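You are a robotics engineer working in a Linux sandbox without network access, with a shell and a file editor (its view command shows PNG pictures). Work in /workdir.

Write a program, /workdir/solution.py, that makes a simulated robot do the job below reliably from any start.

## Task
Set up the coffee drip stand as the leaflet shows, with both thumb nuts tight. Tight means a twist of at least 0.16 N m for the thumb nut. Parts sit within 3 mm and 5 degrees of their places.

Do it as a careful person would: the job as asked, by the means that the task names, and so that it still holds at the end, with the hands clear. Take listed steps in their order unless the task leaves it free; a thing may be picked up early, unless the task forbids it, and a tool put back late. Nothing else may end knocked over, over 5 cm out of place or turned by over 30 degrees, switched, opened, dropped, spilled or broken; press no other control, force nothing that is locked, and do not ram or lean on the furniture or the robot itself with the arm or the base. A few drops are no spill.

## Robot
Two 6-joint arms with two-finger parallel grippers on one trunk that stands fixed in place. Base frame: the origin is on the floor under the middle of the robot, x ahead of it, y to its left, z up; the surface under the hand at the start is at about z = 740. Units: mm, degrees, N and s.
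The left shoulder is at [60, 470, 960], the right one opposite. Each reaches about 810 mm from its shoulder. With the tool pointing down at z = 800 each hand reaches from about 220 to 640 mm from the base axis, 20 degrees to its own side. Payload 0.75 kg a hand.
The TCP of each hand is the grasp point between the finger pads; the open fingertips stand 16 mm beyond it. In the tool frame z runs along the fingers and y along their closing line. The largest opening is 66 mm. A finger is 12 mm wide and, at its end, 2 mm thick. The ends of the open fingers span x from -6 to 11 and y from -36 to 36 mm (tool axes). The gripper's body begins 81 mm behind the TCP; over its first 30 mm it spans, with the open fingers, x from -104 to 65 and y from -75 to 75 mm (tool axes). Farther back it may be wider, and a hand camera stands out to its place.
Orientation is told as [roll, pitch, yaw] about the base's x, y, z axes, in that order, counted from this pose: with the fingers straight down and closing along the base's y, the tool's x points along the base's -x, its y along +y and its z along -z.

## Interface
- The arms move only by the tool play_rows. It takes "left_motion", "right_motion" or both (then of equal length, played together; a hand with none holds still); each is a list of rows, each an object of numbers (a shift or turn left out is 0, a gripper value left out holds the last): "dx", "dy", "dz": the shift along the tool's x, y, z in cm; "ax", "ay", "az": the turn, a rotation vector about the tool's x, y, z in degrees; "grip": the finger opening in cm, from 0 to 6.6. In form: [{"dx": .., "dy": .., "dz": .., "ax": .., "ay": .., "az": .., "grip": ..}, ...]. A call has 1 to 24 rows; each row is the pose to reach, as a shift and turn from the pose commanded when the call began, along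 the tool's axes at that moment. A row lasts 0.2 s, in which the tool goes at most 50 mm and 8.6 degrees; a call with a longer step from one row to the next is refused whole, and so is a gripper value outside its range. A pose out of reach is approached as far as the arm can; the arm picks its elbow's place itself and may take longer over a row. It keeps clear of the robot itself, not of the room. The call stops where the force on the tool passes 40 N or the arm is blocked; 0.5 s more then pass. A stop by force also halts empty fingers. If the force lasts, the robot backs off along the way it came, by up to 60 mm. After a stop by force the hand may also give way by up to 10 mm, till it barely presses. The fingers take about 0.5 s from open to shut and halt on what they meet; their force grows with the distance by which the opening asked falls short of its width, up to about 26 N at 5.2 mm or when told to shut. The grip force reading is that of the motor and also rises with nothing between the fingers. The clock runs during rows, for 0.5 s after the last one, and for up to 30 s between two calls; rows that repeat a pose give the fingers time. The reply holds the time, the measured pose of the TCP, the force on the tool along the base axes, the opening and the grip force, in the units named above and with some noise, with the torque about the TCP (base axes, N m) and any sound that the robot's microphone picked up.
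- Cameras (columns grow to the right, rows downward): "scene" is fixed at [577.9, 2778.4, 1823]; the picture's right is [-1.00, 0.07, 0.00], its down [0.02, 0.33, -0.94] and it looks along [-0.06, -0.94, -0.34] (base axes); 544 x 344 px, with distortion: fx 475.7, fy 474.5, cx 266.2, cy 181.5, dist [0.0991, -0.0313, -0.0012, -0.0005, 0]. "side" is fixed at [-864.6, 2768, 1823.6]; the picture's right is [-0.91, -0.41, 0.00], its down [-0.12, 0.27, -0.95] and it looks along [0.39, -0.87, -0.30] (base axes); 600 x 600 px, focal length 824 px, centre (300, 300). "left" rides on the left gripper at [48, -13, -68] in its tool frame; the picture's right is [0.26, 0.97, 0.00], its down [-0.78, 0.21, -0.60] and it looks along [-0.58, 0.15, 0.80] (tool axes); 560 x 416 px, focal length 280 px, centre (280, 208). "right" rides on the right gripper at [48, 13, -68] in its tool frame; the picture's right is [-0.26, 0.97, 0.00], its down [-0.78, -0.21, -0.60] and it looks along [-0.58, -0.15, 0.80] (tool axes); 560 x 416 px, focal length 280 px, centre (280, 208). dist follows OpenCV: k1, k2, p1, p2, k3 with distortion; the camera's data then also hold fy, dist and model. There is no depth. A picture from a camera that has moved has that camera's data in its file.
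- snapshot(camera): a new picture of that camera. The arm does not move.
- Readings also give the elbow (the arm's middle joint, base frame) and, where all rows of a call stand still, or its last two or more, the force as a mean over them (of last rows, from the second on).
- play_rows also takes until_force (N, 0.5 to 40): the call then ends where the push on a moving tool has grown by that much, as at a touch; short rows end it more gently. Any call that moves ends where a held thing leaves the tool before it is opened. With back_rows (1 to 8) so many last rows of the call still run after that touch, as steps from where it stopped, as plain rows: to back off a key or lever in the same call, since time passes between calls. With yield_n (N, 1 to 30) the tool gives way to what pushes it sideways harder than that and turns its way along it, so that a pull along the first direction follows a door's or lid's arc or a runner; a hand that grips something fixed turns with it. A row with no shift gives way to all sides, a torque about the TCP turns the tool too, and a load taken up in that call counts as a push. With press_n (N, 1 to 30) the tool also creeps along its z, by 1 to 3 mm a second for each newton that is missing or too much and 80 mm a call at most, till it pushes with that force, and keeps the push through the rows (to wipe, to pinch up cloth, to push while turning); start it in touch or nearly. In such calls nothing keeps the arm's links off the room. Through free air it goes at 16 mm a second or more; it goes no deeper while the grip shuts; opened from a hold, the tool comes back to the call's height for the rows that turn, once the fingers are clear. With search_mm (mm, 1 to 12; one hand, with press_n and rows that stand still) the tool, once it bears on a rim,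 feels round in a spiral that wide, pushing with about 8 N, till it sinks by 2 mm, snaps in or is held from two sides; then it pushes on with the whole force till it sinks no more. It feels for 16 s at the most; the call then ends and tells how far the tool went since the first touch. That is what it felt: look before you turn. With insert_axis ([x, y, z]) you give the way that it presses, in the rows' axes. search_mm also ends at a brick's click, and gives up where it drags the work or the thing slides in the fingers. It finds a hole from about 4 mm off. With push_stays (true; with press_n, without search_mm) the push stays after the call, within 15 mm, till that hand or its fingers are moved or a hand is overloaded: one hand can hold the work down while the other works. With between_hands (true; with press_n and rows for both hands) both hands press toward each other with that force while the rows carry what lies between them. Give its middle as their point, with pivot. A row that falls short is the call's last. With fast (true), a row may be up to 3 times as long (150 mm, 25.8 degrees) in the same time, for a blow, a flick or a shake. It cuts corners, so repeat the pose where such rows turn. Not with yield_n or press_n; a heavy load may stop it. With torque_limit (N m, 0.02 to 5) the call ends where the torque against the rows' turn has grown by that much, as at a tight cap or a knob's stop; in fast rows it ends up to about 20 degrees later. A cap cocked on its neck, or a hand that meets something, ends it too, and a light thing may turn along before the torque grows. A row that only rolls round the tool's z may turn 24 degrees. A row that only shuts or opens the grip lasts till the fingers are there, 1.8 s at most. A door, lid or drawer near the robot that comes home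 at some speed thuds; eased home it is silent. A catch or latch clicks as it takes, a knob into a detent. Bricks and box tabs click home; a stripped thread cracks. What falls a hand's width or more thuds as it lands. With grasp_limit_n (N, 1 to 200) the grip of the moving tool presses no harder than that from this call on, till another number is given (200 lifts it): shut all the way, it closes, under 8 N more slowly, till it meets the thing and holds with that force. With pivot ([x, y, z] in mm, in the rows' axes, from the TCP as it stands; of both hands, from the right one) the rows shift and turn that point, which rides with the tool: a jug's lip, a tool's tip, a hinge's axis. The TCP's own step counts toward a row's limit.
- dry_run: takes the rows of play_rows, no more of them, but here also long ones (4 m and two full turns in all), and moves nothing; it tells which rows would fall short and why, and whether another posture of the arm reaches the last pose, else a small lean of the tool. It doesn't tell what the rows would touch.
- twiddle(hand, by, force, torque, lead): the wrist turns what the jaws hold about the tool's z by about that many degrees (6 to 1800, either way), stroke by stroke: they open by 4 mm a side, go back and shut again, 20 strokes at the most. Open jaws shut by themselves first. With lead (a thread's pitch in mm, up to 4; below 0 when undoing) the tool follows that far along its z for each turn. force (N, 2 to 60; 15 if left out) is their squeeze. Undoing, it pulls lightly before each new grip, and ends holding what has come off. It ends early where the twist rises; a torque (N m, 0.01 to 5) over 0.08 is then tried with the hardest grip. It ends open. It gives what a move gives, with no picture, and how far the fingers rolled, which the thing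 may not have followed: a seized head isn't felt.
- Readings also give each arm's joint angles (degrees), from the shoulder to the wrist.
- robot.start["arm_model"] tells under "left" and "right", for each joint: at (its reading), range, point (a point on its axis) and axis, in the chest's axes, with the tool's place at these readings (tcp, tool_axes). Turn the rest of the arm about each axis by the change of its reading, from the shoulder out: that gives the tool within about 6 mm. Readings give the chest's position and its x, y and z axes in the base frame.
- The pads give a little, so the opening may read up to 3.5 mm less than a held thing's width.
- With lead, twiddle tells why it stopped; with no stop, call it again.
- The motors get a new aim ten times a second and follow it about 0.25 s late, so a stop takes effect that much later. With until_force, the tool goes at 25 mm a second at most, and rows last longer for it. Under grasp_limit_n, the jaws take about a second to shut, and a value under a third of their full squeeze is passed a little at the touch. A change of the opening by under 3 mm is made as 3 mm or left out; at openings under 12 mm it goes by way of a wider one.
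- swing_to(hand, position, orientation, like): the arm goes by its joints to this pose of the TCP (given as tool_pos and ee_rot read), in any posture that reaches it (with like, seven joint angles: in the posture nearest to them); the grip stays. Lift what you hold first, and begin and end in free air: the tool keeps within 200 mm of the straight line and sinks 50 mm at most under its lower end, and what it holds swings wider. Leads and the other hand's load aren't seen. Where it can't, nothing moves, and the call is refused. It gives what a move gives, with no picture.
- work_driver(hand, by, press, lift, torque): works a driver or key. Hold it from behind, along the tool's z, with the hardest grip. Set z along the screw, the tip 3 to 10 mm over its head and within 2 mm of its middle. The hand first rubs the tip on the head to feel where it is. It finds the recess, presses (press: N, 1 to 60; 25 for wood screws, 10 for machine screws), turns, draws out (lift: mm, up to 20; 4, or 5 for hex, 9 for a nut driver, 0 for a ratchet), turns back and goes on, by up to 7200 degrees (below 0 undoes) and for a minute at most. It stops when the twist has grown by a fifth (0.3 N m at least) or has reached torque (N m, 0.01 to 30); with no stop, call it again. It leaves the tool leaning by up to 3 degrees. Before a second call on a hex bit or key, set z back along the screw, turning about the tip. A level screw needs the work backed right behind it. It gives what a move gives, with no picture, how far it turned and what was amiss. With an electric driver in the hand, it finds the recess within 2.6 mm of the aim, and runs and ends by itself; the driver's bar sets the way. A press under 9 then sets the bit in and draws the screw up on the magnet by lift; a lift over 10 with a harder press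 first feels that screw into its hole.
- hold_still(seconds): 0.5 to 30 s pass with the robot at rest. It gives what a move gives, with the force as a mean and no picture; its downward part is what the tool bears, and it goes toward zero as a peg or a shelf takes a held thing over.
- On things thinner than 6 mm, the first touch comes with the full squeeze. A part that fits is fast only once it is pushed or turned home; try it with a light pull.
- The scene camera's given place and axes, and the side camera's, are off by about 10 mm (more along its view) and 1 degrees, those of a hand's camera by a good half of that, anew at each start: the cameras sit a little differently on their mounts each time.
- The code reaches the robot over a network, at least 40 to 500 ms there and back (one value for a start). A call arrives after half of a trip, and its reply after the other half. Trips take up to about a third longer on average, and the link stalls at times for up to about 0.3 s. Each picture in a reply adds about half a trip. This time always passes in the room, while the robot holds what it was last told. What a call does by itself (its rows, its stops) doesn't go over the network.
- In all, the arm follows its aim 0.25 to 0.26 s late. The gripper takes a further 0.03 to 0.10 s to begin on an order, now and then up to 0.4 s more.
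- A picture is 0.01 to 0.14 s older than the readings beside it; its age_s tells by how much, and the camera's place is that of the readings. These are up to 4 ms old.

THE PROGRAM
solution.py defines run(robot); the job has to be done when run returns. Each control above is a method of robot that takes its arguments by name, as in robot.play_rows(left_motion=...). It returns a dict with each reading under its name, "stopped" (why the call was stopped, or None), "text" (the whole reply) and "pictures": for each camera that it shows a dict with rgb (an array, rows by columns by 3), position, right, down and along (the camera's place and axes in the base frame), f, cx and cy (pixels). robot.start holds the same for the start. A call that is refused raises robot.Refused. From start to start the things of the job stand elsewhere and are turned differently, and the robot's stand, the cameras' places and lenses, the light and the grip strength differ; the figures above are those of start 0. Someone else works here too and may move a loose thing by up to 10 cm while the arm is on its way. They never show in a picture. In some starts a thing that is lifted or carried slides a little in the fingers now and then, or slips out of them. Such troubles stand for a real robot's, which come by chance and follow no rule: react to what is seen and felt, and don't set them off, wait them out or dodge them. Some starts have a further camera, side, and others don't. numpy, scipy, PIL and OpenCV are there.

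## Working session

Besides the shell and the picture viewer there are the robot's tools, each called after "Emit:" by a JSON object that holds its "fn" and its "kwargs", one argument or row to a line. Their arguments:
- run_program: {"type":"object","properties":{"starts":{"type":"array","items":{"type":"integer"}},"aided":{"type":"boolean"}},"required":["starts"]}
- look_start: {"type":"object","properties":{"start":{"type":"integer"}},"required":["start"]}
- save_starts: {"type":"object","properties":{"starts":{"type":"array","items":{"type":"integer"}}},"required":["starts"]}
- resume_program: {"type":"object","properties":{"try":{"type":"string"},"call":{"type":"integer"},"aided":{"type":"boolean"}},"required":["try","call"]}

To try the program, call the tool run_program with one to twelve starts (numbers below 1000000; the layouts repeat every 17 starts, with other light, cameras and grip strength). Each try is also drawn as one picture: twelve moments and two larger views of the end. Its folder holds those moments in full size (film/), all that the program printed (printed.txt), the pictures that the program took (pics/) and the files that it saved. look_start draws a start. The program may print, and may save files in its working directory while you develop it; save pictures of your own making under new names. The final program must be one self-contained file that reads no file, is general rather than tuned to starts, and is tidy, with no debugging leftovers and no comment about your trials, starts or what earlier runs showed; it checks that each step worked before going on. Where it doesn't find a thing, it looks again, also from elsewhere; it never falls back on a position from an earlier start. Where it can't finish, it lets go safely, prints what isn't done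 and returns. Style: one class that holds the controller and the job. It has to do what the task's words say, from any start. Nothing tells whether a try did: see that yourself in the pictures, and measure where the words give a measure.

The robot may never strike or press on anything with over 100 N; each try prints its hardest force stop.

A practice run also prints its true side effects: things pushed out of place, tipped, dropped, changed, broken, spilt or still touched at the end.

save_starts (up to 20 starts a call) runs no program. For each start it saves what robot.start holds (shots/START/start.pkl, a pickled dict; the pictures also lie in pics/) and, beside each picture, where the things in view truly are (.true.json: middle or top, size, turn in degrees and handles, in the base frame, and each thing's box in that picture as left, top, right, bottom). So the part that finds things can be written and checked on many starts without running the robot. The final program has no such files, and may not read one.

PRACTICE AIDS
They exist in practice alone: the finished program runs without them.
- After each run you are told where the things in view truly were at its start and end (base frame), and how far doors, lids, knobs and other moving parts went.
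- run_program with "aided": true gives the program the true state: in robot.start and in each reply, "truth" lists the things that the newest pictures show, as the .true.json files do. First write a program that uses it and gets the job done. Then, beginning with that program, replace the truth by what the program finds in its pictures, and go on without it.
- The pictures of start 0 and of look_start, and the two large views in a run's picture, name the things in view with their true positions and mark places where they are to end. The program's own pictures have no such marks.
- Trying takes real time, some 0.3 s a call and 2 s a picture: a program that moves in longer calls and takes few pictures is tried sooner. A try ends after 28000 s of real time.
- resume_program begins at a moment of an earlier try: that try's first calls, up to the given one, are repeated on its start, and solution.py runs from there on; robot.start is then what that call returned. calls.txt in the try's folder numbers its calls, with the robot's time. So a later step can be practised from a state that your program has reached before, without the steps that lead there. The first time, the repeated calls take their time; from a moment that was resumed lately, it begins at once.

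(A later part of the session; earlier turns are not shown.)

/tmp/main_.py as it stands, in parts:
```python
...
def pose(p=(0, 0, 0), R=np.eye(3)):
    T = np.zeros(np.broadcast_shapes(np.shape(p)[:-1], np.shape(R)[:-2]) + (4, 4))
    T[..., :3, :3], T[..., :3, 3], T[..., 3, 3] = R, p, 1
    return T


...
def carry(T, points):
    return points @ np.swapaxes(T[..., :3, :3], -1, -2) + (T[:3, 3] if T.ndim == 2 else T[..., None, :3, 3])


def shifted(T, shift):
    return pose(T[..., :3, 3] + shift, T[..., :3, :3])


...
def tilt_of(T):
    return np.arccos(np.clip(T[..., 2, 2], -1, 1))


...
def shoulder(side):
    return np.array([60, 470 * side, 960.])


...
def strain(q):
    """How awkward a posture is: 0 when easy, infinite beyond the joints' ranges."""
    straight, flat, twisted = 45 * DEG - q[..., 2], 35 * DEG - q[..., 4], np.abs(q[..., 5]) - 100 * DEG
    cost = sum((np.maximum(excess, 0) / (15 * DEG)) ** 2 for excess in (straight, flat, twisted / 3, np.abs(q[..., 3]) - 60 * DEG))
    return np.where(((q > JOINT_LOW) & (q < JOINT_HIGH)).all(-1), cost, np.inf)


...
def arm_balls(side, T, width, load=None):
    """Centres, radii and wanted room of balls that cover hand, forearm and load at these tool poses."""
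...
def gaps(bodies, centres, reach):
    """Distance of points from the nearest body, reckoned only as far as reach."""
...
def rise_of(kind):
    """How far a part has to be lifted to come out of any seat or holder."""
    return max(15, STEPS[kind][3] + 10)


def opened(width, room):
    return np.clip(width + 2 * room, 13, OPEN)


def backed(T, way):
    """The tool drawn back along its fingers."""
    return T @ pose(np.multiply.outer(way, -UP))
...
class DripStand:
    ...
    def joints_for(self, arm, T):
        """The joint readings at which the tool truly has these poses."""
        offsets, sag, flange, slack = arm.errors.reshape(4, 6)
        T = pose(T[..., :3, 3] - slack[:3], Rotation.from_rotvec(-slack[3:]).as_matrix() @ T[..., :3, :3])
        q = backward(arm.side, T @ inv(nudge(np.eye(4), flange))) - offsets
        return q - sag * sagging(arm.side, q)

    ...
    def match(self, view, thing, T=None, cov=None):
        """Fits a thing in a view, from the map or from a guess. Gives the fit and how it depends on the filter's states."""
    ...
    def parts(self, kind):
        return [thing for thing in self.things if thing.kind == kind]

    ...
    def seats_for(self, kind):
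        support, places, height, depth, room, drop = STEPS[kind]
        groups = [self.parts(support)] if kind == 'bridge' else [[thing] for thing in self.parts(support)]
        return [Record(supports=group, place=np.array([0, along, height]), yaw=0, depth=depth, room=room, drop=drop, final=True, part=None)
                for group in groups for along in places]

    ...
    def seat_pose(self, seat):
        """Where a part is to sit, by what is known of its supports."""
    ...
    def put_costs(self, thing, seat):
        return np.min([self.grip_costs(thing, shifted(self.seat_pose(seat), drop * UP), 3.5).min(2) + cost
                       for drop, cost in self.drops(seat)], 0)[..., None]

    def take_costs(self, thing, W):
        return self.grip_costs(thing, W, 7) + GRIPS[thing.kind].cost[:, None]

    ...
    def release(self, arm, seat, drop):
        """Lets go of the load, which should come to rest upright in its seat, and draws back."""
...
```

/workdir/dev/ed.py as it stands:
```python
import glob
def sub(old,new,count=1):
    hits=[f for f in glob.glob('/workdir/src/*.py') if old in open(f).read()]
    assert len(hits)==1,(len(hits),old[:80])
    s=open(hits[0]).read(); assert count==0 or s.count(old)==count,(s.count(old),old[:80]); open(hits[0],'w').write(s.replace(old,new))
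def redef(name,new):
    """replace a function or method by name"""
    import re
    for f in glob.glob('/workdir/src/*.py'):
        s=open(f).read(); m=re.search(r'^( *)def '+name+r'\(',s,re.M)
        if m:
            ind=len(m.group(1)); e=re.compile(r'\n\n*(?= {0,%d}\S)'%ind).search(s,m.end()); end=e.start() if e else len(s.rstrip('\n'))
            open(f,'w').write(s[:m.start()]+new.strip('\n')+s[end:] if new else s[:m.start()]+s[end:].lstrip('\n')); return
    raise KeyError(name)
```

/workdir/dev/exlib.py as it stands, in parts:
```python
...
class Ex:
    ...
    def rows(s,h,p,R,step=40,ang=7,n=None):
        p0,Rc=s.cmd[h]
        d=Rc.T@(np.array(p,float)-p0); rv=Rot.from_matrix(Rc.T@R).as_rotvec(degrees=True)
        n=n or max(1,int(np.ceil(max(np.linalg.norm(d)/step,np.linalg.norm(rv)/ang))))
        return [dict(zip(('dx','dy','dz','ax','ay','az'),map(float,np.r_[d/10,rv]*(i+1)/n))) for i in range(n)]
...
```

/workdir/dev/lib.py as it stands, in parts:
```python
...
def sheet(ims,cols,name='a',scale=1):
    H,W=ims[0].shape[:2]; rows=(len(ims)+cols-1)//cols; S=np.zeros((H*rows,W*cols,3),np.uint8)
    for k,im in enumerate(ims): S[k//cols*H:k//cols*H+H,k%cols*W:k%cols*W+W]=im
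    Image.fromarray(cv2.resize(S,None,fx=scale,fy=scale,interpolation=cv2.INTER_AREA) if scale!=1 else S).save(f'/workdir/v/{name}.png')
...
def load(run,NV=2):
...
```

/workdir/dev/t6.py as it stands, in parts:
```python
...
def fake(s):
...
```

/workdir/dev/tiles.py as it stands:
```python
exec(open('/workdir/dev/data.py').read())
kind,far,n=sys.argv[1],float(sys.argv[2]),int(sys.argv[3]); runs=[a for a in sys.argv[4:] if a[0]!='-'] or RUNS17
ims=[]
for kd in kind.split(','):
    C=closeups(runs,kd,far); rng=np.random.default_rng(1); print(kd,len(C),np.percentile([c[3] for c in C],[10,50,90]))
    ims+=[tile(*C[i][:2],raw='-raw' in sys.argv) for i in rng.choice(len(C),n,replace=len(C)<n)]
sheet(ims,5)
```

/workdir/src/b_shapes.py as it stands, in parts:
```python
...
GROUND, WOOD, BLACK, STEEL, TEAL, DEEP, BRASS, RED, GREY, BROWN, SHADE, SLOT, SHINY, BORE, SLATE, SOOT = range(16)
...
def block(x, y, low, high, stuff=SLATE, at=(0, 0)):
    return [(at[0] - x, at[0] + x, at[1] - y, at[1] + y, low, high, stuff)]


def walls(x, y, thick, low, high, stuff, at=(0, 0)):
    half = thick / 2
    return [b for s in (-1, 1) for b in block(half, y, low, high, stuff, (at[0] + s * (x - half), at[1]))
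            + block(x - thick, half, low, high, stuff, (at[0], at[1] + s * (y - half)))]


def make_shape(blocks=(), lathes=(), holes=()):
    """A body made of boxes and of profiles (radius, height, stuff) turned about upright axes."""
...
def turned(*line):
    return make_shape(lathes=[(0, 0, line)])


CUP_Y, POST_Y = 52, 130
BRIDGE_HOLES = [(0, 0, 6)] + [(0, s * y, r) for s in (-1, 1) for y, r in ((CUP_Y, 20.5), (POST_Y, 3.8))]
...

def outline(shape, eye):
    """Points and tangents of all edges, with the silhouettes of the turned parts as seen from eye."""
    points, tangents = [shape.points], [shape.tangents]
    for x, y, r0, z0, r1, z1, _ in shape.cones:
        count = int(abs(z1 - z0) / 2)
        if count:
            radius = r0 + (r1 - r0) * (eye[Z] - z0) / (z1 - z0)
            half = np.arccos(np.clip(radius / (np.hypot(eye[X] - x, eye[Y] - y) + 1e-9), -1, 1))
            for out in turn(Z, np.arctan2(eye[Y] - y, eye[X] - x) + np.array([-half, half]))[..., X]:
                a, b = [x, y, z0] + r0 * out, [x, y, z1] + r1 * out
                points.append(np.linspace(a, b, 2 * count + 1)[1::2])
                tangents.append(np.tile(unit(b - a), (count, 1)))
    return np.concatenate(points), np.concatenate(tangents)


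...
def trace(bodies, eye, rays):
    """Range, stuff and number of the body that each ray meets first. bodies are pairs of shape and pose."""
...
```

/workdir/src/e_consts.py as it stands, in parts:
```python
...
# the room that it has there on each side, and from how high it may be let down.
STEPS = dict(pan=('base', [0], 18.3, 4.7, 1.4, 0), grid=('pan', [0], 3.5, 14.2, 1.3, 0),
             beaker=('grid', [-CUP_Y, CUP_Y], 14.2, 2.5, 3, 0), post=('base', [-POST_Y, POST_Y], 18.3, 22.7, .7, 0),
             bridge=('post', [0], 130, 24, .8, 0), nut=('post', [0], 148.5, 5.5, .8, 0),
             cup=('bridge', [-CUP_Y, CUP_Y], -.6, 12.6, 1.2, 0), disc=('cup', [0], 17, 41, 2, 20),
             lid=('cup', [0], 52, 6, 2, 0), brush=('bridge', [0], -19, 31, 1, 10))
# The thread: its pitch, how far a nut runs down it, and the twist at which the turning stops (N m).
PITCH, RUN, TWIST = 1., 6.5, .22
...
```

```bash
cd /workdir && cat > dev/tru.py <<'EOF'
"""tru.py run [kinds] : changes in true positions over time"""
import pickle,glob,sys,numpy as np
run=glob.glob(f'/workdir/runs/{sys.argv[1]}*')[0]; R=pickle.load(open(run+'/trace.pkl','rb'))['raw']; known=[]; want=sys.argv[2].split(',') if len(sys.argv)>2 else None
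for c,(n,kw,rep) in enumerate(R,1):
    for t in (rep.get('truth') or []) if n=='snapshot' else []:
        if want and not any(w in t['name'] for w in want): continue
        p=np.array(t.get('centre') or t.get('top'),float); key=(t['name'],tuple(p),t.get('tilt'))
        if key not in known:
            known.append(key); print(c,t['name'].split()[-1],p.astype(int).tolist(),t.get('yaw'),t.get('tilt') or '',end=' | ')
EOF
python3 - <<'EOF'
import pickle
R=pickle.load(open('/workdir/runs/017_start39/trace.pkl','rb'))['raw']
t=[r[2]['truth'] for r in R if r[0]=='snapshot'][0]
print(t[0]); print({x['name'] for r in R if r[0]=='snapshot' for x in r[2]['truth']})
print(R[138][2]['text'])
EOF
python3 dev/tru.py 017_start39 beaker,grid,plinth,nut; echo; python3 dev/tru.py 017_start34 grid,disc,plinth; echo; python3 dev/tru.py 017_start37 disc,plinth; echo;  python3 dev/tru.py 017_start41 nut,disc,plinth
```

```text
{'name': 'drip pan', 'centre': [652.0, 353.0, 756.0], 'size': [196.0, 90.0, 18.0], 'yaw': -50.0, 'tilt': 4, 'foot_top_z': [740.0, 772.0]}
{'thumb nut', 'coffee beaker', 'filter cup', 'coffee brush', 'drip pan', 'press disc', 'stand bridge', 'stand post', 'filter lid', 'drip grid'}
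t: 266.3
left_tool_pos: [306.9, 392.0, 1061.9]
left_ee_rot: [-3.0, -2.0, 2.9]
left_ft_force: [-0.2, 0.1, -0.2]
left_ft_torque: [0.03, -0.14, 0.01]
left_width: 66.0
left_finger_force: 0.1
left_joint angles: [15.9, -20.8, 0.0, 110.9, 2.2, 87.1, 18.7]
left_elbow: [10.9, 484.2, 1262.0]
right_tool_pos: [586.7, -350.1, 885.7]
right_ee_rot: [-0.1, -19.6, 16.0]
right_ft_force: [-1.8, -0.5, -0.8]
right_ft_torque: [-0.05, -0.08, 0.03]
right_width: 0.0
right_finger_force: 21.8
right_joint angles: [12.4, 29.1, 0.0, 84.3, 1.5, 47.0, -4.4]
right_elbow: [253.1, -426.6, 1192.8]
right joints allow a turn about the tool's z of: [180.0, -170.0]
chest position: [-0.1, 0.1, 959.9]
chest axes: [[1.0, 0.0, 0.0], [0.0, 1.0, 0.0], [0.0, 0.0, 1.0]]
stopped in row 8 (right hand): the held thing left the tool; the commanded pose is now the measured one
5 grid [645, -381, 762] -176.0 3 | 5 beaker [556, 178, 785] -159.0  | 5 beaker [343, 390, 785] 119.0  | 5 nut [339, 174, 755] 33.0  | 5 nut [311, 316, 749] 64.0 11 | 138 grid [644, -380, 783] -176.0 3 | 145 grid [591, -378, 762] -167.0 3 | 159 grid [590, -379, 781] -167.0 3 | 163 grid [510, -36, 809] -90.0 1 | 166 grid [511, -35, 810] -90.0 1 | 170 grid [511, -35, 809] -90.0 1 | 185 grid [512, -31, 791] -90.0  | 201 grid [512, -30, 808] -90.0  | 204 grid [510, -34, 815] -90.0  | 208 grid [511, -34, 817] -90.0  | 212 grid [511, -33, 818] -90.0  | 225 grid [510, -35, 788] -90.0  | 240 beaker [554, 179, 796] -159.0 1 | 245 beaker [513, -88, 846] -99.0 1 | 257 grid [511, -35, 788] -90.0  | 257 beaker [512, -88, 821] -99.0  | 274 beaker [339, 390, 798] 119.0  | 279 beaker [511, 16, 841] 119.0 1 | 290 beaker [511, 16, 821] 119.0  | 435 nut [338, 173, 765] 33.0 1 | 440 nut [508, -165, 937] -57.0 1 | 449 nut [510, -165, 922] -57.0  | 475 nut [308, 317, 761]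 63.0 12 | 480 nut [508, 93, 941] -88.0 21 | 484 nut [509, 94, 942] -88.0 21 | 503 nut [511, 95, 945] 151.0 15 | 510 nut [512, 95, 945] 151.0 15 | 519 nut [510, -164, 922] -57.0  | 519 nut [509, 95, 922] 150.0  | 627 grid [511, -36, 788] -90.0  | 627 beaker [513, -88, 821] -99.0  | 627 nut [510, 95, 915] 32.0  | 718 nut [510, -165, 916] -167.0  | 718 nut [510, 96, 915] 32.0  | 734 nut [510, -165, 915] -167.0  | 756 nut [511, -165, 915] -167.0  | 756 nut [511, 96, 915] 32.0  | 849 nut [509, -165, 915] -167.0  | 
5 grid [538, -275, 766] -90.0  | 5 disc [417, -398, 767] -103.0  | 5 disc [293, -428, 764] -179.0 15 | 5 plinth [460, 15, 769] -90.0  | 85 grid [508, -245, 766] -93.0  | 104 grid [509, -245, 790] -93.0  | 108 grid [459, 15, 812] -90.0 1 | 111 grid [459, 15, 812] -90.0  | 115 grid [459, 15, 813] -90.0  | 124 grid [459, 16, 788] -90.0  | 153 grid [460, 16, 788] -90.0  | 457 disc [293, -429, 764] -179.0 14 | 
5 disc [340, -190, 767] -90.0  | 5 disc [383, -404, 767] -161.0  | 197 disc [378, -226, 767] -92.0  | 
5 disc [335, -250, 767] 79.0  | 5 disc [379, -472, 766] -124.0 20 | 5 nut [321, 188, 755] 50.0  | 5 nut [363, 315, 755] -71.0  | 329 nut [322, 187, 767] 50.0  | 334 nut [509, -164, 944] -41.0 1 | 343 nut [510, -165, 922] -41.0  | 358 nut [363, 315, 771] -71.0  | 363 nut [512, 94, 943] -177.0 1 | 366 nut [512, 94, 944] -177.0 1 | 375 nut [510, 95, 922] -177.0  | 461 disc [379, -473, 765] -124.0 19 | 461 nut [510, -165, 915] -157.0  | 461 nut [510, 94, 922] -177.0  | 551 disc [379, -474, 765] -123.0 18 | 551 nut [510, 94, 916] 71.0  | 596 nut [511, -165, 915] -157.0  | 596 nut [511, 95, 916] 71.0  | 613 nut [510, -164, 915] -157.0  | 613 nut [510, 95, 915] 71.0  | 654 nut [511, 95, 915] 71.0  | 856 disc [381, -473, 819] -123.0 17 | 861 disc [507, 16, 982] 12.0 2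 | 864 disc [508, 16, 984] 12.0 2 | 875 disc [510, 16, 930] 11.0  | 889 disc [336, -249, 819] 79.0  | 894 disc [507, -89, 983] 151.0 2 | 897 disc [508, -88, 985] 151.0 2 | 901 disc [508, -88, 987] 151.0 2 | 913 disc [510, -87, 930] 152.0  | 969 disc [509, -88, 930] 152.0  | 
```

```bash
cd /workdir && python3 - <<'EOF'
import pickle,numpy as np
from scipy.spatial.transform import Rotation as Ro
for s in (37,41,39):
    R=pickle.load(open(f'/workdir/runs/017_start{s}/trace.pkl','rb'))['raw']; n=0
    for c,(nm,kw,rep) in enumerate(R,1):
        if 'torque_limit' in kw:
            a='left' if 'left_motion' in kw else 'right'
            if rep['stopped'] or (c+6<len(R) and any(r[2].get('stopped') for r in R[c:c+6])):
                n+=1
                if n>7: break
                print(s,c,a[0],'STOP' if rep['stopped'] else 'ran ','tq',rep[a+'_ft_torque'],'F',rep[a+'_ft_force'],'next',R[c][2][a+'_ft_torque'],'rot',R[c-2][2][a+'_ee_rot'],rep[a+'_ee_rot'],R[c][2][a+'_ee_rot'][2],'w',rep[a+'_width'])
EOF
python3 dev/tru.py 017_start37 nut; grep -h STROKE runs/017_start39/log.txt runs/017_start41/log.txt | awk '{printf "%s%s ", $4, ($5 ~ /True/ ? "!" : "")}'; sed -n '/^ *45[0-9] /,/^ *52[0-9] /p' runs/017_start39/log.txt | grep -v -e settle -e vantage | cut -c1-170
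```

```text
37 403 l ran  tq [-0.29, -0.14, 0.06] F [-5.9, 3.7, -0.5] next [-0.16, -0.12, 0.01] rot [1.1, -1.2, 12.6] [0.3, 1.3, -136.9] -137.1 w 26.4
37 407 l STOP tq [-0.21, -0.06, -0.13] F [-2.0, 2.6, -0.2] next [0.12, 0.18, -0.08] rot [1.2, -1.2, 12.8] [1.8, -0.8, -22.8] -22.4 w 26.4
37 414 l STOP tq [0.03, 0.05, -0.18] F [2.9, -0.4, 1.9] next [0.0, 0.08, -0.07] rot [1.1, -1.4, 13.1] [1.1, -1.3, 5.8] 6.3 w 26.4
37 432 l STOP tq [-0.16, -0.11, -0.11] F [-8.6, 6.0, 0.4] next [-0.02, -0.07, -0.07] rot [1.4, -1.3, 13.0] [1.2, -1.0, 2.6] 2.9 w 26.4
37 438 l STOP tq [-0.28, -0.04, -0.1] F [-2.8, 1.7, -0.4] next [-0.05, 0.05, -0.08] rot [1.1, -1.3, 12.8] [1.4, -1.1, 4.9] 5.1 w 26.4
37 457 l STOP tq [-0.21, -0.14, -0.18] F [-4.7, 4.2, 0.2] next [0.08, 0.01, -0.04] rot [1.5, -1.0, 12.7] [1.2, -1.1, 5.3] 5.8 w 26.4
37 464 l STOP tq [0.19, 0.14, -0.15] F [-1.0, -1.0, 2.2] next [-0.03, -0.07, -0.08] rot [1.3, -1.3, 13.0] [1.2, -1.1, 1.8] 2.2 w 26.4
41 445 r ran  tq [-0.24, 0.39, 0.05] F [9.4, 4.1, 7.2] next [0.06, -0.19, 0.03] rot [1.3, -5.0, 86.8] [1.8, 4.4, -62.9] -63.4 w 26.3
41 449 r STOP tq [0.12, -0.2, -0.1] F [-5.9, -3.7, 0.0] next [-0.12, 0.22, 0.01] rot [1.2, -4.9, 86.6] [2.9, -3.9, 64.8] 64.9 w 26.3
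41 455 r STOP tq [0.15, -0.21, -0.22] F [-5.8, -3.9, 0.1] next [0.03, 0.14, -0.17] rot [1.1, -4.8, 86.8] [1.4, -4.9, 83.2] 83.8 w 26.8
41 534 l ran  tq [-0.03, -0.07, -0.02] F [-6.2, 2.7, -2.5] next [0.09, -0.03, 0.0] rot [1.1, -27.8, 32.8] [-3.4, -31.3, -101.9] -101.9 w 26.8
41 538 l STOP tq [0.11, 0.2, -0.3] F [7.5, -3.6, 6.3] next [-0.04, 0.16, -0.21] rot [0.8, -28.0, 32.5] [-4.1, -31.6, -85.1] -84.7 w 26.5
41 545 l STOP tq [-0.17, 0.0, -0.34] F [-7.7, 10.3, 0.6] next [0.01, 0.18, -0.17] rot [0.8, -27.7, 32.9] [0.7, -27.3, 29.5] 30.3 w 26.5
39 610 l ran  tq [-0.26, -0.26, 0.13] F [-3.7, 1.7, -1.2] next [0.11, 0.11, -0.07] rot [-3.6, -21.1, 33.1] [0.2, -24.8, -101.3] -101.3 w 27.0
39 615 l STOP tq [-0.05, -0.15, -0.11] F [-8.5, 9.1, -4.5] next [0.09, 0.17, -0.06] rot [-3.5, -20.7, 33.0] [-4.3, -20.9, 21.2] 21.2 w 26.3
39 621 l STOP tq [-0.18, -0.1, -0.14] F [-7.8, 8.5, -4.5] next [0.07, -0.11, -0.14] rot [-3.6, -21.1, 33.1] [-4.4, -21.5, 19.8] 19.9 w 26.5
39 701 r ran  tq [0.1, 0.18, 0.11] F [-1.9, -2.6, -0.7] next [-0.06, 0.11, 0.04] rot [-0.6, -1.4, 91.7] [1.1, 0.8, -58.1] -58.6 w 26.3
39 705 r STOP tq [0.1, -0.09, -0.25] F [-2.0, -1.6, 0.4] next [-0.12, 0.21, -0.14] rot [-0.6, -1.2, 91.6] [-0.3, -1.5, 72.0] 72.6 w 26.3
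39 712 r STOP tq [0.02, -0.14, -0.35] F [-2.4, 0.2, 1.1] next [-0.07, 0.04, -0.32] rot [-0.7, -1.3, 91.5] [0.0, -1.7, 59.4] 60.0 w 26.5
5 nut [282, 283, 755] 145.0  | 5 nut [305, 226, 755] 39.0  | 290 nut [305, 225, 771] 39.0  | 295 nut [459, -115, 941] -66.0  | 298 nut [459, -114, 940] -66.0  | 306 nut [460, -115, 922] -67.0  | 318 nut [284, 283, 773] 145.0 1 | 323 nut [459, 146, 943] -94.0 1 | 326 nut [459, 146, 944] -94.0 1 | 335 nut [460, 145, 922] -94.0  | 420 nut [460, 145, 915] 145.0  | 135.0 135.0 135.0 135.0 135.0 135.0 135.0 135.0 135.0 135.0 135.0 135.0 135.0 135.0 135.0 135.0 135.0 12.0! 14.0! 150.0 150.0 150.0 150.0 150.0 149.0 150.0 150.0 150.0 150.0 149.0 150.0 150.0 150.0 150.0 19.0! 32.0! 150.0 150.0 150.0 150.0 150.0 150.0 150.0 150.0 150.0 150.0 150.0 150.0 150.0 150.0 150.0 22.0! 3.0! 135.0 135.0 135.0 135.0 135.0 135.0 134.0 135.0 134.0 134.0 135.0 135.0 134.0 135.0 134.0 135.0 118.0! 3.0!  453   860   look l ?nut:0.31 
 453   860   FORGET nut
 453   860 SETBACK RuntimeError('the nut is not where it was')
 454   862   grip 52 -> 51.5 f0.1 moved [ 1.6 -0.9 -0.1]
 455   863   grip 66 -> 66.0 f0.0 moved [0. 0. 0.]
 458   867   look l base:0.59 
 461   871   look l base:0.67 
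 461   871   adopt nut 0.45 [299.2 318.6 746. ] tilt 12
 461   871   plan cpu 0.2
 461   871 TAKE nut left cost 0.3 at [299.2 318.6 746. ] tilt 12 grip [ 0.1  0.3 10.4] lean 26 heading -15
 464   880   look l ?nut:0.51 
 467   884   look l ?nut:0.58 
 472   891   grip 0 -> 26.8 f30.5 moved [ 0.7  0.1 -0.2]
 473   893 PUT nut left [503.8  97.4 914.4] 
 475   894   look l *nut:0.45 | hand nut [-0.7  0.1  0.1 -0.4  0.4 -0.1] | off [-204.8  222.8 -162.3] tilt 9.8 sd 1.03
 480   908   look l base:0.68 *nut:0.58 | hand nut [-0.9  0.2 -0.  -0.2  0.3 -0. ] | off [ 0.4 -1.3 17.9] tilt 0.3 sd 0.94
 484   917   FOLLOWED nut 0.46 [-1.1 -0.7  1.9 -2.4  5.4  0.1]
 484   917   look r post:0.58 *nut:0.77 | hand nut [-1.6  0.6 -2.1 -1.  -5.7 -0.3] | off [-0.2 -1.7 20.7] tilt 6.1 sd 1.24
 489   925   rub 0 [-0.1  0.8  9.1 -0.4 -0.7  0.2] F [-3.9, 3.5, 0.6] | off [0.2 0.6 6.6] tilt 0.8 sd 1.26
 490   930   rub 1.5 [ 1.4  0.2  5.4 -0.4 -0.2  0.3] F [-7.8, 8.2, -3.2] | off [1.5 0.1 3. ] tilt 0.4 sd 1.28
 491   932   rub 0 [ 1.9 -0.2  4.8 -0.3 -0.8 -0.1] F [2.8, -2.7, 4.0] | off [ 2.2 -0.3  2.4] tilt 0.8 sd 1.28
 492   937   rub 1.5 [ 3.3 -0.3  4.9 -0.2 -0.9  0.2] F [7.2, -7.5, 4.5] | off [ 5.  -0.3  2.5] tilt 1.0 sd 1.31
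 493   942   rub 3.0 [ 3.1  0.1  4.9 -0.2 -0.9 -0.1] F [6.9, -6.7, 5.9] | off [4.8 0.  2.5] tilt 1.0 sd 1.41
 494   948   rub 4.5 [ 1.2 -0.   6.5 -0.2 -0.5  0.2] F [-8.1, 8.9, -2.6] | off [ 2.8 -0.1  4. ] tilt 0.6 sd 1.60
 503   972   look l base:0.87 *nut:0.52 | hand nut [-1.1 -0.1 -0.8 -1.6 -6.7 -0.5] | off [ 1.2 -0.2 24.8] tilt 1.1 sd 1.00
 506   980   FOLLOWED nut 0.36 [ 1.7  4.2 -2.4 12.5 -5.9  0.5]
 506   980   look r post:0.53 *nut:0.76 | hand nut [ -6.1  -0.6  -0.1   0.9 -20.5  -0.1] | off [ 3.1  4.4 22.7] tilt 14.9 sd 1.09
 510   990   look r post:0.42 *nut:0.69 | hand nut [ -4.4  -0.6   0.1   0.8 -20.8  -0.2] | off [ 3.1  2.8 23.3] tilt 15.3 sd 0.62
 515   999   rub 0 [-0.  -0.7  2.5 -0.7  0.1  0.3] F [6.2, -3.2, 3.5] | off [-0.  -0.9  0.1] tilt 0.7 sd 0.62
 516  1000   grip 34 -> 34.3 f0.0 moved [ 0.3  1.2 -0.8]
 519  1004   look l base:0.72 ?nut:0.54 
 521  1005   look r ?nut:0.81 
```

```bash
cd /workdir && sed -n 404,409p runs/017_start37/calls.txt | cut -c1-150; cat > solution.py <<'EOF'
import numpy as np
def run(robot):
    out=open('log.txt','w')
    def say(*a): print(*a,file=out,flush=True)
    def step(az,**k):
        r=robot.play_rows(left_motion=[dict(az=az),dict(az=az),dict(az=az),dict(az=az)],**k)
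        say('az',az,'yaw',r['left_ee_rot'][2],'tq',r['left_ft_torque'],'F',r['left_ft_force'],'w',r['left_width'],[l for l in r['text'].split('\n') if not l.startswith(('left','right','chest','t:'))] or '')
        return r['left_ft_torque'][2]
    def nut():
        r=robot.snapshot(camera='left'); say('NUT',[(t['centre'],t['yaw']) for t in r['truth'] if 'nut' in t['name'] or 'bridge' in t['name']])
    def grip(g):
        r=robot.play_rows(left_motion=[dict(grip=g)]); say('grip',g,r['left_width'],r['left_ee_rot'][2],r['left_ft_torque'])
    nut()
    for k in range(24):
        t=step(2)
        if k%3==2: nut()
        if t>.3: break
    nut(); grip(3.9); nut(); grip(0)
    for k in range(14):
        t=step(-1.5)
        if k%2: nut()
    for k in range(40):
        t=step(2)
        if k%3==2: nut()
        if t>.7: break
    nut(); grip(3.9); nut()
EOF
```

```text
404 784.6 s play_rows
405 790.0 s play_rows
406 791.0 s play_rows
407 793.0 s play_rows
408 793.8 s play_rows
409 794.8 s play_rows
```

Emit:
{"fn": "resume_program", "kwargs": {
  "try": "017_start37",
  "call": 406,
  "aided": true
}}

```text
start 37: the program ran to its end; ended at 900 s after 106 calls; force stops 0; side effects: none; picture: runs/018_start37/film.png
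truly, at the start (base frame, mm): drip pan middle [532.0, 305.0, 757.0], turned -90.0 degrees; drip grid middle [538.0, -275.0, 766.0], turned -90.0 degrees; stand bridge middle [318.0, 15.0, 762.0], turned -90.0 degrees; coffee brush middle [320.0, -360.0, 787.0], turned -90.0 degrees; coffee beaker middle [422.0, 230.0, 785.0], turned -90.0 degrees; filter cup middle [430.0, -195.0, 777.0], turned -90.0 degrees; press disc middle [340.0, -190.0, 767.0], turned -90.0 degrees; filter lid middle [288.0, -271.0, 761.0], turned -55.0 degrees; stand post middle [380.0, 415.0, 825.0], turned -90.0 degrees; coffee beaker middle [422.0, 320.0, 785.0], turned -90.0 degrees; filter cup middle [430.0, -283.0, 777.0], turned -90.0 degrees; press disc middle [383.0, -404.0, 767.0], turned -161.0 degrees; filter lid middle [299.0, 422.0, 761.0], turned -107.0 degrees; stand post middle [445.0, 415.0, 825.0], turned -90.0 degrees; thumb nut middle [282.0, 283.0, 755.0], turned 145.0 degrees; thumb nut middle [305.0, 226.0, 755.0], turned 39.0 degrees
truly, at the end (base frame, mm): drip pan middle [461.0, 14.0, 775.0], turned -90.0 degrees; drip grid middle [462.0, 14.0, 788.0], turned -91.0 degrees; stand bridge middle [461.0, 16.0, 902.0], turned -90.0 degrees; coffee brush middle [320.0, -360.0, 787.0], turned -90.0 degrees; coffee beaker middle [461.0, -38.0, 821.0], turned -60.0 degrees; filter cup middle [430.0, -195.0, 777.0], turned -90.0 degrees; press disc middle [378.0, -226.0, 767.0], turned -92.0 degrees; filter lid middle [288.0, -271.0, 761.0], turned -55.0 degrees; stand post middle [462.0, 145.0, 843.0], turned -3.0 degrees; coffee beaker middle [462.0, 66.0, 821.0], turned -165.0 degrees; filter cup middle [430.0, -283.0, 777.0], turned -90.0 degrees; press disc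 middle [383.0, -404.0, 767.0], turned -161.0 degrees; filter lid middle [299.0, 422.0, 761.0], turned -107.0 degrees; stand post middle [460.0, -115.0, 843.0], turned 90.0 degrees; thumb nut middle [462.0, 145.0, 915.0], turned 134.0 degrees; thumb nut middle [460.0, -115.0, 922.0], turned -66.0 degrees
```

```bash
cd /workdir && python3 - <<'EOF'
import re
out=[]
for l in open('/workdir/runs/018_start37/log.txt'):
    if l.startswith('az'):
        m=re.match(r'az (\S+) yaw (\S+) tq \[.*?, .*?, (.*?)\] F \[(.*?), (.*?), (.*?)\] w (\S+) ?(.*)',l); out.append(f'{m[2]}:{m[3]}'+(m[8] if m[8] else ''))
    elif l.startswith('NUT'): out.append('<'+' '.join(re.findall(r'\], (-?[\d.]+)\)',l))+'>')
    else: out.append('\n'+l)
print(*out)
EOF
```

```text
<-90.0 -178.0 -66.0> 11.1:0.04 9.3:0.06 7.2:0.06 <-90.0 177.0 -66.0> 5.5:0.06 3.3:0.07 1.1:0.08 <-90.0 171.0 -66.0> -0.5:0.09 -2.6:0.06 -4.5:0.12 <-90.0 165.0 -66.0> -6.4:0.14 -8.2:0.12 -10.5:0.2 <-90.0 159.0 -66.0> -12.2:0.19 -14.4:0.24 -15.9:0.23 <-90.0 153.0 -66.0> -17.9:0.29 -19.6:0.28 -21.8:0.39 <-90.0 148.0 -66.0> <-90.0 148.0 -66.0> 
grip 3.9 39.2 -23.0 [-0.11, -0.17, -0.01]
 <-90.0 148.0 -66.0> 
grip 0 26.4 -23.0 [-0.01, -0.21, 0.03]
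 -22.0:-0.01 -20.9:-0.1 <-89.0 150.0 -65.0> -19.4:-0.11 -17.8:-0.09 <-89.0 150.0 -65.0> -16.8:-0.21 -15.3:-0.23 <-89.0 151.0 -65.0> -13.8:-0.27 -12.2:-0.23 <-89.0 154.0 -65.0> -10.9:-0.26 -9.2:-0.21 <-89.0 157.0 -65.0> -7.8:-0.25 -5.9:-0.08 <-89.0 161.0 -65.0> -4.4:-0.13 -2.9:-0.13 <-89.0 163.0 -65.0> -4.0:0.1 -5.4:0.12 -7.5:0.13 <-90.0 159.0 -65.0> -9.3:0.19 -11.5:0.21 -13.2:0.24 <-90.0 155.0 -65.0> -15.2:0.29 -17.0:0.24 -18.9:0.31 <-90.0 151.0 -65.0> -20.7:0.33 -22.7:0.31 -24.6:0.39 <-91.0 147.0 -65.0> -26.6:0.37 -28.5:0.39 -30.3:0.38 <-91.0 144.0 -65.0> -32.5:0.39 -34.5:0.33 -36.5:0.35 <-91.0 143.0 -65.0> -38.8:0.31 -41.4:0.13 -42.9:0.24 <-90.0 142.0 -65.0> -45.2:0.16 -47.2:0.19 -49.2:0.15 <-90.0 142.0 -65.0> -50.8:0.31 -52.8:0.27 -54.7:0.32 <-90.0 141.0 -65.0> -57.0:0.25 -58.8:0.3 -60.0:0.44 <-90.0 140.0 -66.0> -61.7:0.54 -63.7:0.57 -65.6:0.58 <-91.0 136.0 -66.0> -67.4:0.62 -70.6:0.23 -73.4:0.08 <-90.0 134.0 -66.0> -75.0:0.11 -76.6:0.17 -78.6:0.25 <-90.0 134.0 -66.0> -80.5:0.18 <-90.0 134.0 -66.0> 
grip 3.9 39.2 -81.8 [0.09, 0.06, 0.04]
 <-90.0 134.0 -66.0>
```

```bash
cd /workdir
python3 - <<'EOF'
exec(open('/workdir/dev/ed.py').read())
s=open('/workdir/src/b_shapes.py').read()
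a=s.index('CUP_Y, POST_Y'); b=s.index('def outline')
s=s[:a]+'''CUP_Y, POST_Y = 52.1, 130.2
BRIDGE_HOLES = [(0, 0, 6)] + [(0, s * y, r) for s in (-1, 1) for y, r in ((CUP_Y, 20.6), (POST_Y, 3.7))]
SHAPES = dict(
    base=make_shape(block(59.2, 149.2, 0, 18, WOOD) + walls(49.5, 102.7, 3.45, 18, 23, SLATE)
                    + walls(12.9, 12.9, 4.3, 18, 41.2, SLATE, (0, -POST_Y)) + walls(12.9, 12.9, 4.3, 18, 41.2, SLATE, (0, POST_Y))),
    pan=make_shape(block(42.3, 95.5, 0, 4) + walls(44.9, 98.1, 2.6, 0, 17.6, SLATE)),
    grid=make_shape(block(40.7, 93.8, 12.8, 14.2, STEEL) + block(15.3, 2.4, 14.2, 35.6, GREY)
                    + [b for k in range(1, 8) for x in (-19, 19) for y in (-12 * k, 12 * k)
                       for b in block(14.6, 1.8, 14.2, 14.25, SLOT, (x, y))],
                    [(0, y, [(28.8, 14.2), (28.8, 17, SHINY), (26.2, 17, SHINY), (26.2, 14.2, SHINY)]) for y in (-CUP_Y, CUP_Y)]),
    beaker=turned((0, 0), (23.1, 0, TEAL), (28.8, 75, TEAL), (26, 75, TEAL), (20, 4, DEEP), (0, 4, DEEP)),
    post=make_shape(block(7.6, 7.6, 0, 130), [(0, 0, [(2.9, 130), (2.9, 153.7, STEEL), (0, 153.7, STEEL)])]),
    holder=make_shape(walls(13.4, 13.4, 4.6, 0, 19.6, GREY)),
    bridge=make_shape(block(29, 148.2, .2, 11.8, WOOD), holes=BRIDGE_HOLES,
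                      lathes=[(x, y, [(r, .2), (r, 11.8, SHADE if r > 10 else SLOT)]) for x, y, r in BRIDGE_HOLES]),
    nut=turned((3.35, 0), (7.3, 0, BRASS), (7.3, 5.8, BRASS), (13.65, 5.8, BRASS), (13.65, 14.9, BRASS), (3.35, 14.9, BRASS), (3.35, 0, SLOT)),
    cup=turned((0, 0), (18.8, 0, SHINY), (18.8, 15.9, SHINY), (28, 15.9, SHINY), (28, 57.9, SHINY), (26, 57.9, SHINY),
               (26, 18.5, BORE), (0, 18.5, STEEL)),
    disc=turned((0, 0), (24, 0, STEEL), (24, 2.2, STEEL), (3, 2.2, STEEL), (3, 22.7, STEEL), (6.9, 22.7, RED),
                (6.9, 37.5, RED), (0, 37.5, RED)),
    lid=turned((0, 0), (24, 0, BLACK), (24, 6, BLACK), (29.1, 6, BLACK), (29.1, 7.4, BLACK), (22.2, 11.3, BLACK),
               (9, 11.3, BLACK), (9, 24, WOOD), (7.4, 25.7, WOOD), (0, 25.7, WOOD)),
    brush=turned((0, 0), (5, 0, BRASS), (5, 30.8, BRASS), (8.9, 30.8, BROWN), (8.9, 74.5, BROWN), (6.1, 77.9, BROWN), (0, 77.9, BROWN)),
    stand=turned((11.9, 0), (11.9, 21, GREY), (6.2, 21, GREY), (6.2, 0, GREY)))


'''+s[b:]
open('/workdir/src/b_shapes.py','w').write(s)
s=open('/workdir/src/e_consts.py').read()
a=s.index('STEPS = dict'); b=s.index('# The thread')
s=s[:a]+'''STEPS = dict(pan=('base', [0], 18, 5, 1.2, 0), grid=('pan', [0], 4, 13.6, 1.5, 0),
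             beaker=('grid', [-CUP_Y, CUP_Y], 14.2, 2.8, 3, 0), post=('base', [-POST_Y, POST_Y], 18, 23, .8, 0),
             bridge=('post', [0], 130, 24, .8, 0), nut=('post', [0], 148.5, 5.5, .8, 0),
             cup=('bridge', [-CUP_Y, CUP_Y], -4, 16, 1.6, 0), disc=('cup', [0], 18.7, 39, 2, 20),
             lid=('cup', [0], 52, 6, 2, 0), brush=('bridge', [0], -18.3, 30, 1, 10))
'''+s[b:]
open('/workdir/src/e_consts.py','w').write(s)
EOF
grep -B14 -A3 'cannot be seated' runs/017_start34/log.txt | cut -c1-170 | grep -v vantage;  grep -B6 -A3 'is blocked' runs/017_start41/log.txt | cut -c1-170
cat > dev/t7.py <<'EOF'
__name__='x'
exec(open('/workdir/dev/t6.py').read())
for s,kind in [(1,'grid'),(6,'grid'),(6,'pan'),(6,'bridge'),(11,'nut'),(12,'nut'),(12,'grid'),(16,'grid')]:
    j=fake(s)
    for k in STEPS:
        seats=j.seats_for(k)
        if k==kind: break
        for t,x in zip(j.parts(k),seats): t.pose=j.seat_pose(x); t.placed=True
    for t in j.parts(kind):
        tk=j.take_costs(t,t.pose); pt=[j.put_costs(t,x) for x in seats]
        print(s,kind,t.pose[:3,3],f'yaw {np.arctan2(t.pose[1,0],t.pose[0,0])/DEG:.0f} tilt {tilt_of(t.pose)/DEG:.0f}','take',tk.min((1,2)),'put',[p.min((1,2)) for p in pt])
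EOF
python3 dev/t7.py
```

```text
 183   320   look r base:0.77 
 183   320   end off [-0.  -0.1 -0.7] tilt 0.3
 183   320 STATE post
 183   320 cpu 33 wall 437
 183   320   plan cpu 0.2
 183   320 TAKE post left cost 3.3 at [451.5 413.3 748.1] tilt 0 grip [  8.2   0.  106.3] lean 53 heading -91
 187   330   look l base:0.55 ?post:0.55 
 188   332   settle 1 [ 0.7  0.1 -1.7]
 190   334   look l base:0.55 ?post:0.75 
 191   336   settle 1 [-0.5 -0.1  0.7]
 192   337   grip 0 -> 15.0 f32.7 moved [0.2 0.1 0.1]
 193   339 PUT post left [ 465.  -116.8  766.2] 
 195   340   look l base:0.64 *post:0.68 | hand post [-0.2 -0.1 -0.1 -1.4 -2.4 -0.6] | off [-11.5 530.7  17.8] tilt 2.2 sd 1.19
 195   340   end off [-11.5 530.7  17.8] tilt 2.2
 195   340 SETBACK RuntimeError('the post cannot be seated as it is held')
 195   340 PUT post left [ 303.6 -103.6  748. ] STAGED
 197   342   look l base:0.65 *post:0.74 | hand post [-0.  -0.1 -0.1 -2.5 -2.5 -1.4] | off [150.1 517.8  35.9] tilt 2.3 sd 1.11
 201   356   settle 1 [0.7 0.  0.8]
 311   588 STATE nut
 311   588 cpu 51 wall 822
 311   588   plan cpu 0.6
 311   588 TAKE nut right cost 0.8 at [323.9 186.5 748.8] tilt 14 grip [-0.  -0.7 10.8] lean 44 heading 90
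 315   598   FOLLOWED nut 0.38 [ -0.9  -4.2  -0.1 -15.    0.3  -0.4]
 315   598   look r ?nut:0.76 
 315   598 SETBACK RuntimeError('the grip on the nut is blocked')
 316   600   grip 66 -> 66.1 f0.2 moved [0.1 0.  0. ]
 317   601   grip 51 -> 51.3 f0.1 moved [ 0.3 -0.4 -0.5]
 317   601   plan cpu 0.7
1 grid [ 638.  -275.   748.2] yaw 0 tilt 0 take [ inf 0.14] put [array([ 0., inf])]
6 grid [ 746.07 -361.    744.22] yaw -35 tilt 3 take [inf inf] put [array([inf,  0.])]
6 pan [682.  255.  748.2] yaw 0 tilt 0 take [inf inf] put [array([0.65, 0.  ])]
6 bridge [468.  -35.  756.1] yaw 0 tilt 0 take [0.56 0.04] put [array([ inf, 0.03])]
11 nut [361.   112.   747.55] yaw -43 tilt 0 take [0.   0.32] put [array([inf,  0.]), array([0., 0.])]
11 nut [605.   -87.   747.55] yaw -97 tilt 0 take [inf inf] put [array([inf,  0.]), array([0., 0.])]
12 nut [368.62 309.   747.11] yaw 121 tilt 49 take [1.03  inf] put [array([1.23, 0.  ]), array([ 0., inf])]
12 nut [650.    95.   747.55] yaw 164 tilt 0 take [inf inf] put [array([1.23, 0.  ]), array([ 0., inf])]
12 grid [ 674.07 -334.    744.22] yaw 60 tilt 3 take [ inf 0.61] put [array([ 0., inf])]
16 grid [ 685.07 -359.    744.22] yaw 0 tilt 3 take [ inf 0.32] put [array([ 0., inf])]
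```

```bash
cd /workdir && cat > dev/plan_view.py <<'EOF'
__name__='x'
exec(open('/workdir/dev/t6.py').read())
def top(j,title=''):
    im=np.full((560,420,3),255,np.uint8); P=lambda p:(int((p[0]-120)*.55),int((500-p[1])*.55))
    b=j.board[:2,3]+BOARD; cv2.rectangle(im,P(b[0]),P(b[1]),(200,200,200),1)
    for s in(1,-1):
        for r in (600,700): cv2.circle(im,P(shoulder(s)),int(r*.55),(200,220,255),1)
    for t in j.things:
        if t.kind in('holder','stand'): continue
        u=np.array([P(p) for p in carry(t.pose,t.shape.points)]); cv2.polylines(im,[cv2.convexHull(u)],True,(0,0,0),1); cv2.putText(im,t.kind[:3]+(f'{tilt_of(t.pose)/DEG:.0f}' if tilt_of(t.pose)>.05 else ''),P(t.pose[:3,3]+[-18,-4,0]),0,.35,(255,0,0),1)
    cv2.putText(im,title,(5,280),0,.7,(0,0,255),2); return im
sheet([top(fake(int(s)),s) for s in sys.argv[1:]],4)
EOF
python3 dev/plan_view.py 1 6 11 12 16 4 2 10
```

```text
(no output)
```

View /workdir/v/a.png

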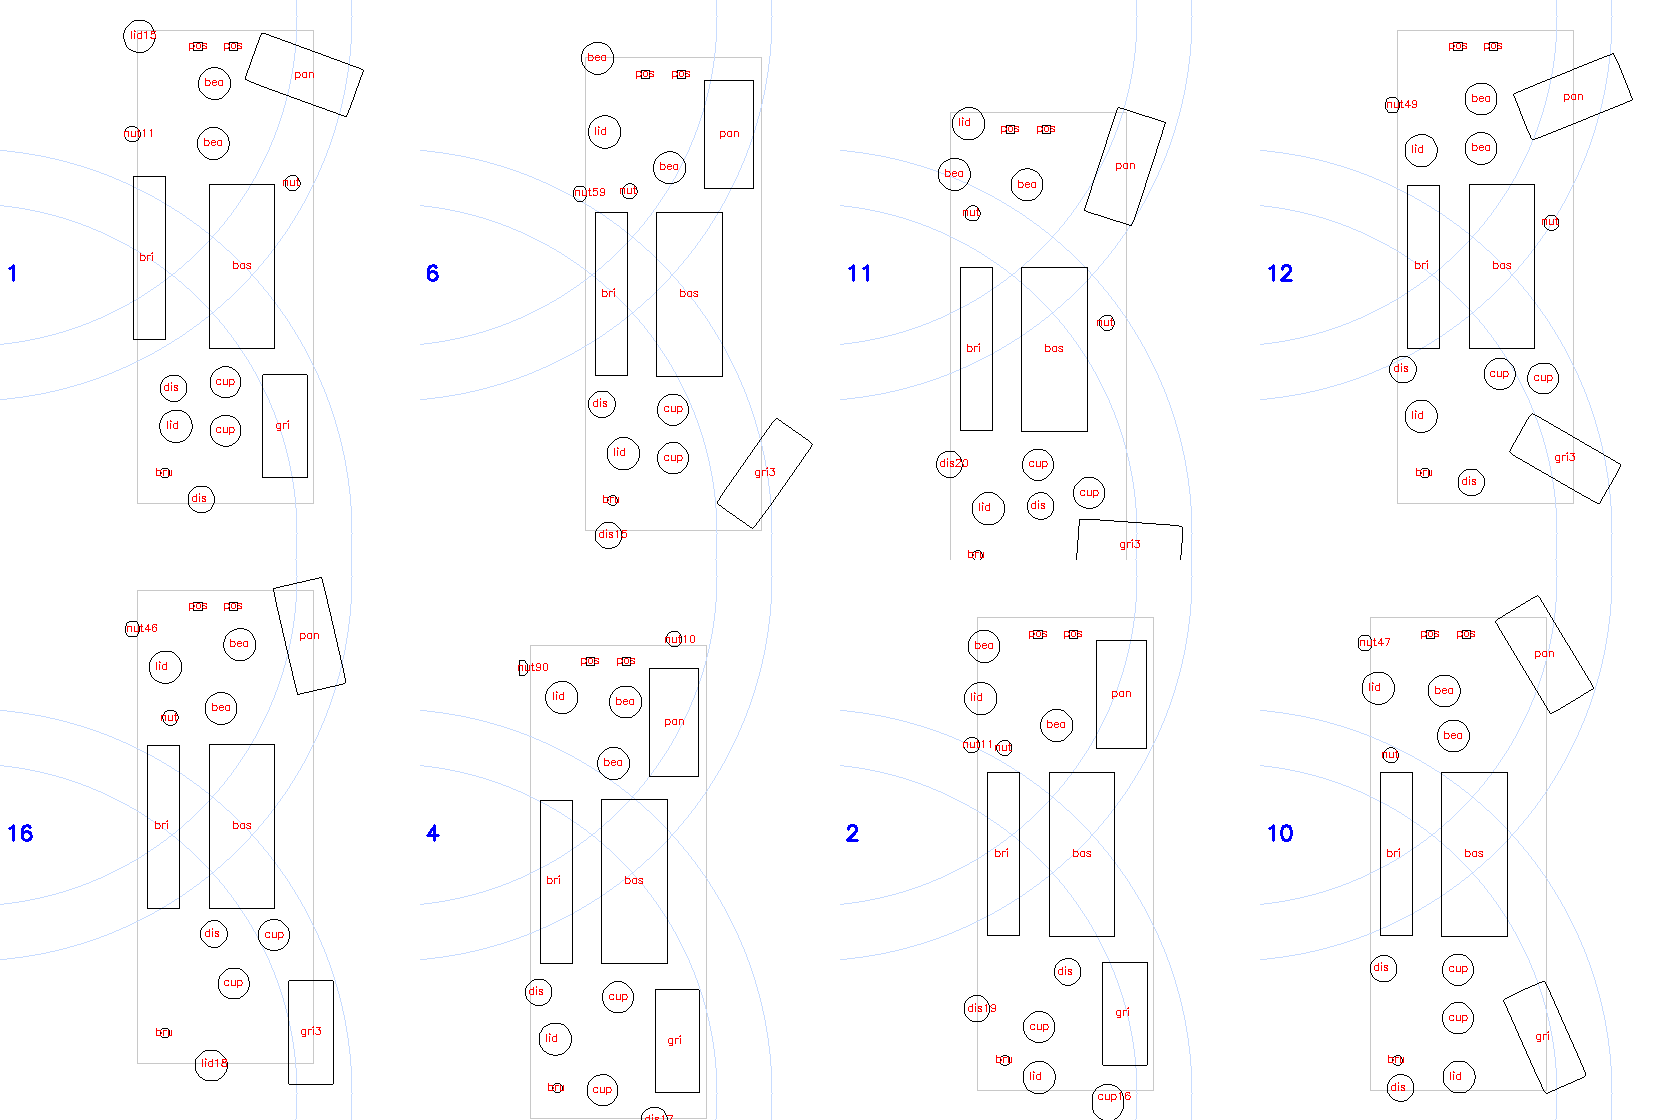

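```bash
cd /workdir && cat > dev/t8.py <<'EOF'
__name__='x'
exec(open('/workdir/dev/t6.py').read())
def why(j,arm,t,W,room):
    G=GRIPS[t.kind]; T=(W@G.spins@G.pose[:,None]); w=np.broadcast_to(G.width[:,None],T.shape[:2]).ravel(); T=T.reshape(-1,4,4); n=0
    st=np.max([strain(j.joints_for(arm,at)) for at in (T,shifted(T,rise_of(t.kind)*UP),backed(T,50))],0)
    print(' ',arm.name,'reachable',np.isfinite(st).sum(),'of',len(st)); rows=[]
    for i in np.flatnonzero(np.isfinite(st)):
        c,r,wa=arm_balls(arm.side,T[i][None],opened(w[i],room)[None]); best=(9,)
        for nm,b in [('fix',(FIXTURES,j.board))]+[(x.kind,(x.shape,x.pose if x is not t else W)) for x in j.things]:
            g=(gaps([b],c,r+wa)-r)[0]; k=(g/wa).argmin(); best=min(best,((g/wa)[k],nm,k,g[k]))
        lf=(r+10-gaps([(LEAFLET,j.board@LEAFLET_PLACE)],c,r+10)).max()
        rows.append((-best[0],f'   lean {180-tilt_of(T[i])/DEG:.0f} head {np.arctan2(T[i][1,2],T[i][0,2])/DEG:.0f} strain {st[i]:.1f} q {j.joints_for(arm,T[i])/DEG} hit {best[1]} ball {GRIPPER[best[2],:4] if best[2]<len(GRIPPER) else best[2]} gap {best[3]:.1f} leaf {lf:.0f}'))
    for r in sorted(rows)[:3]: print(r[1])
np.set_printoptions(precision=0)
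for s,kind,what,a in [(1,'grid','put',1),(6,'grid','take',1),(6,'pan','take',0),(6,'bridge','put',0)]:
    j=fake(s)
    for k in STEPS:
        seats=j.seats_for(k)
        if k==kind: break
        for t,x in zip(j.parts(k),seats): t.pose=j.seat_pose(x); t.placed=True
    t=j.parts(kind)[0]; print(s,kind,what); why(j,j.arms[a],t,t.pose if what=='take' else j.seat_pose(seats[0]),7 if what=='take' else 3.5)
EOF
python3 dev/t8.py
```

```text
1 grid put
  right reachable 0 of 136
6 grid take
  right reachable 0 of 136
6 pan take
  left reachable 46 of 816
   lean 30 head -90 strain 0.2 q [ 11.  67.  38.  31.  72. -88.] hit post ball [ 48. -13. -86.  22.] gap 4.4 leaf 0
   lean 30 head -90 strain 0.2 q [ 11.  67.  38.  31.  72. -88.] hit post ball [ 48. -13. -86.  22.] gap 3.9 leaf 0
   lean 22 head -90 strain 0.2 q [ 11.  66.  38.  23.  73. -85.] hit post ball [ 48. -13. -86.  22.] gap 0.9 leaf 0
6 bridge put
  left reachable 0 of 612
```

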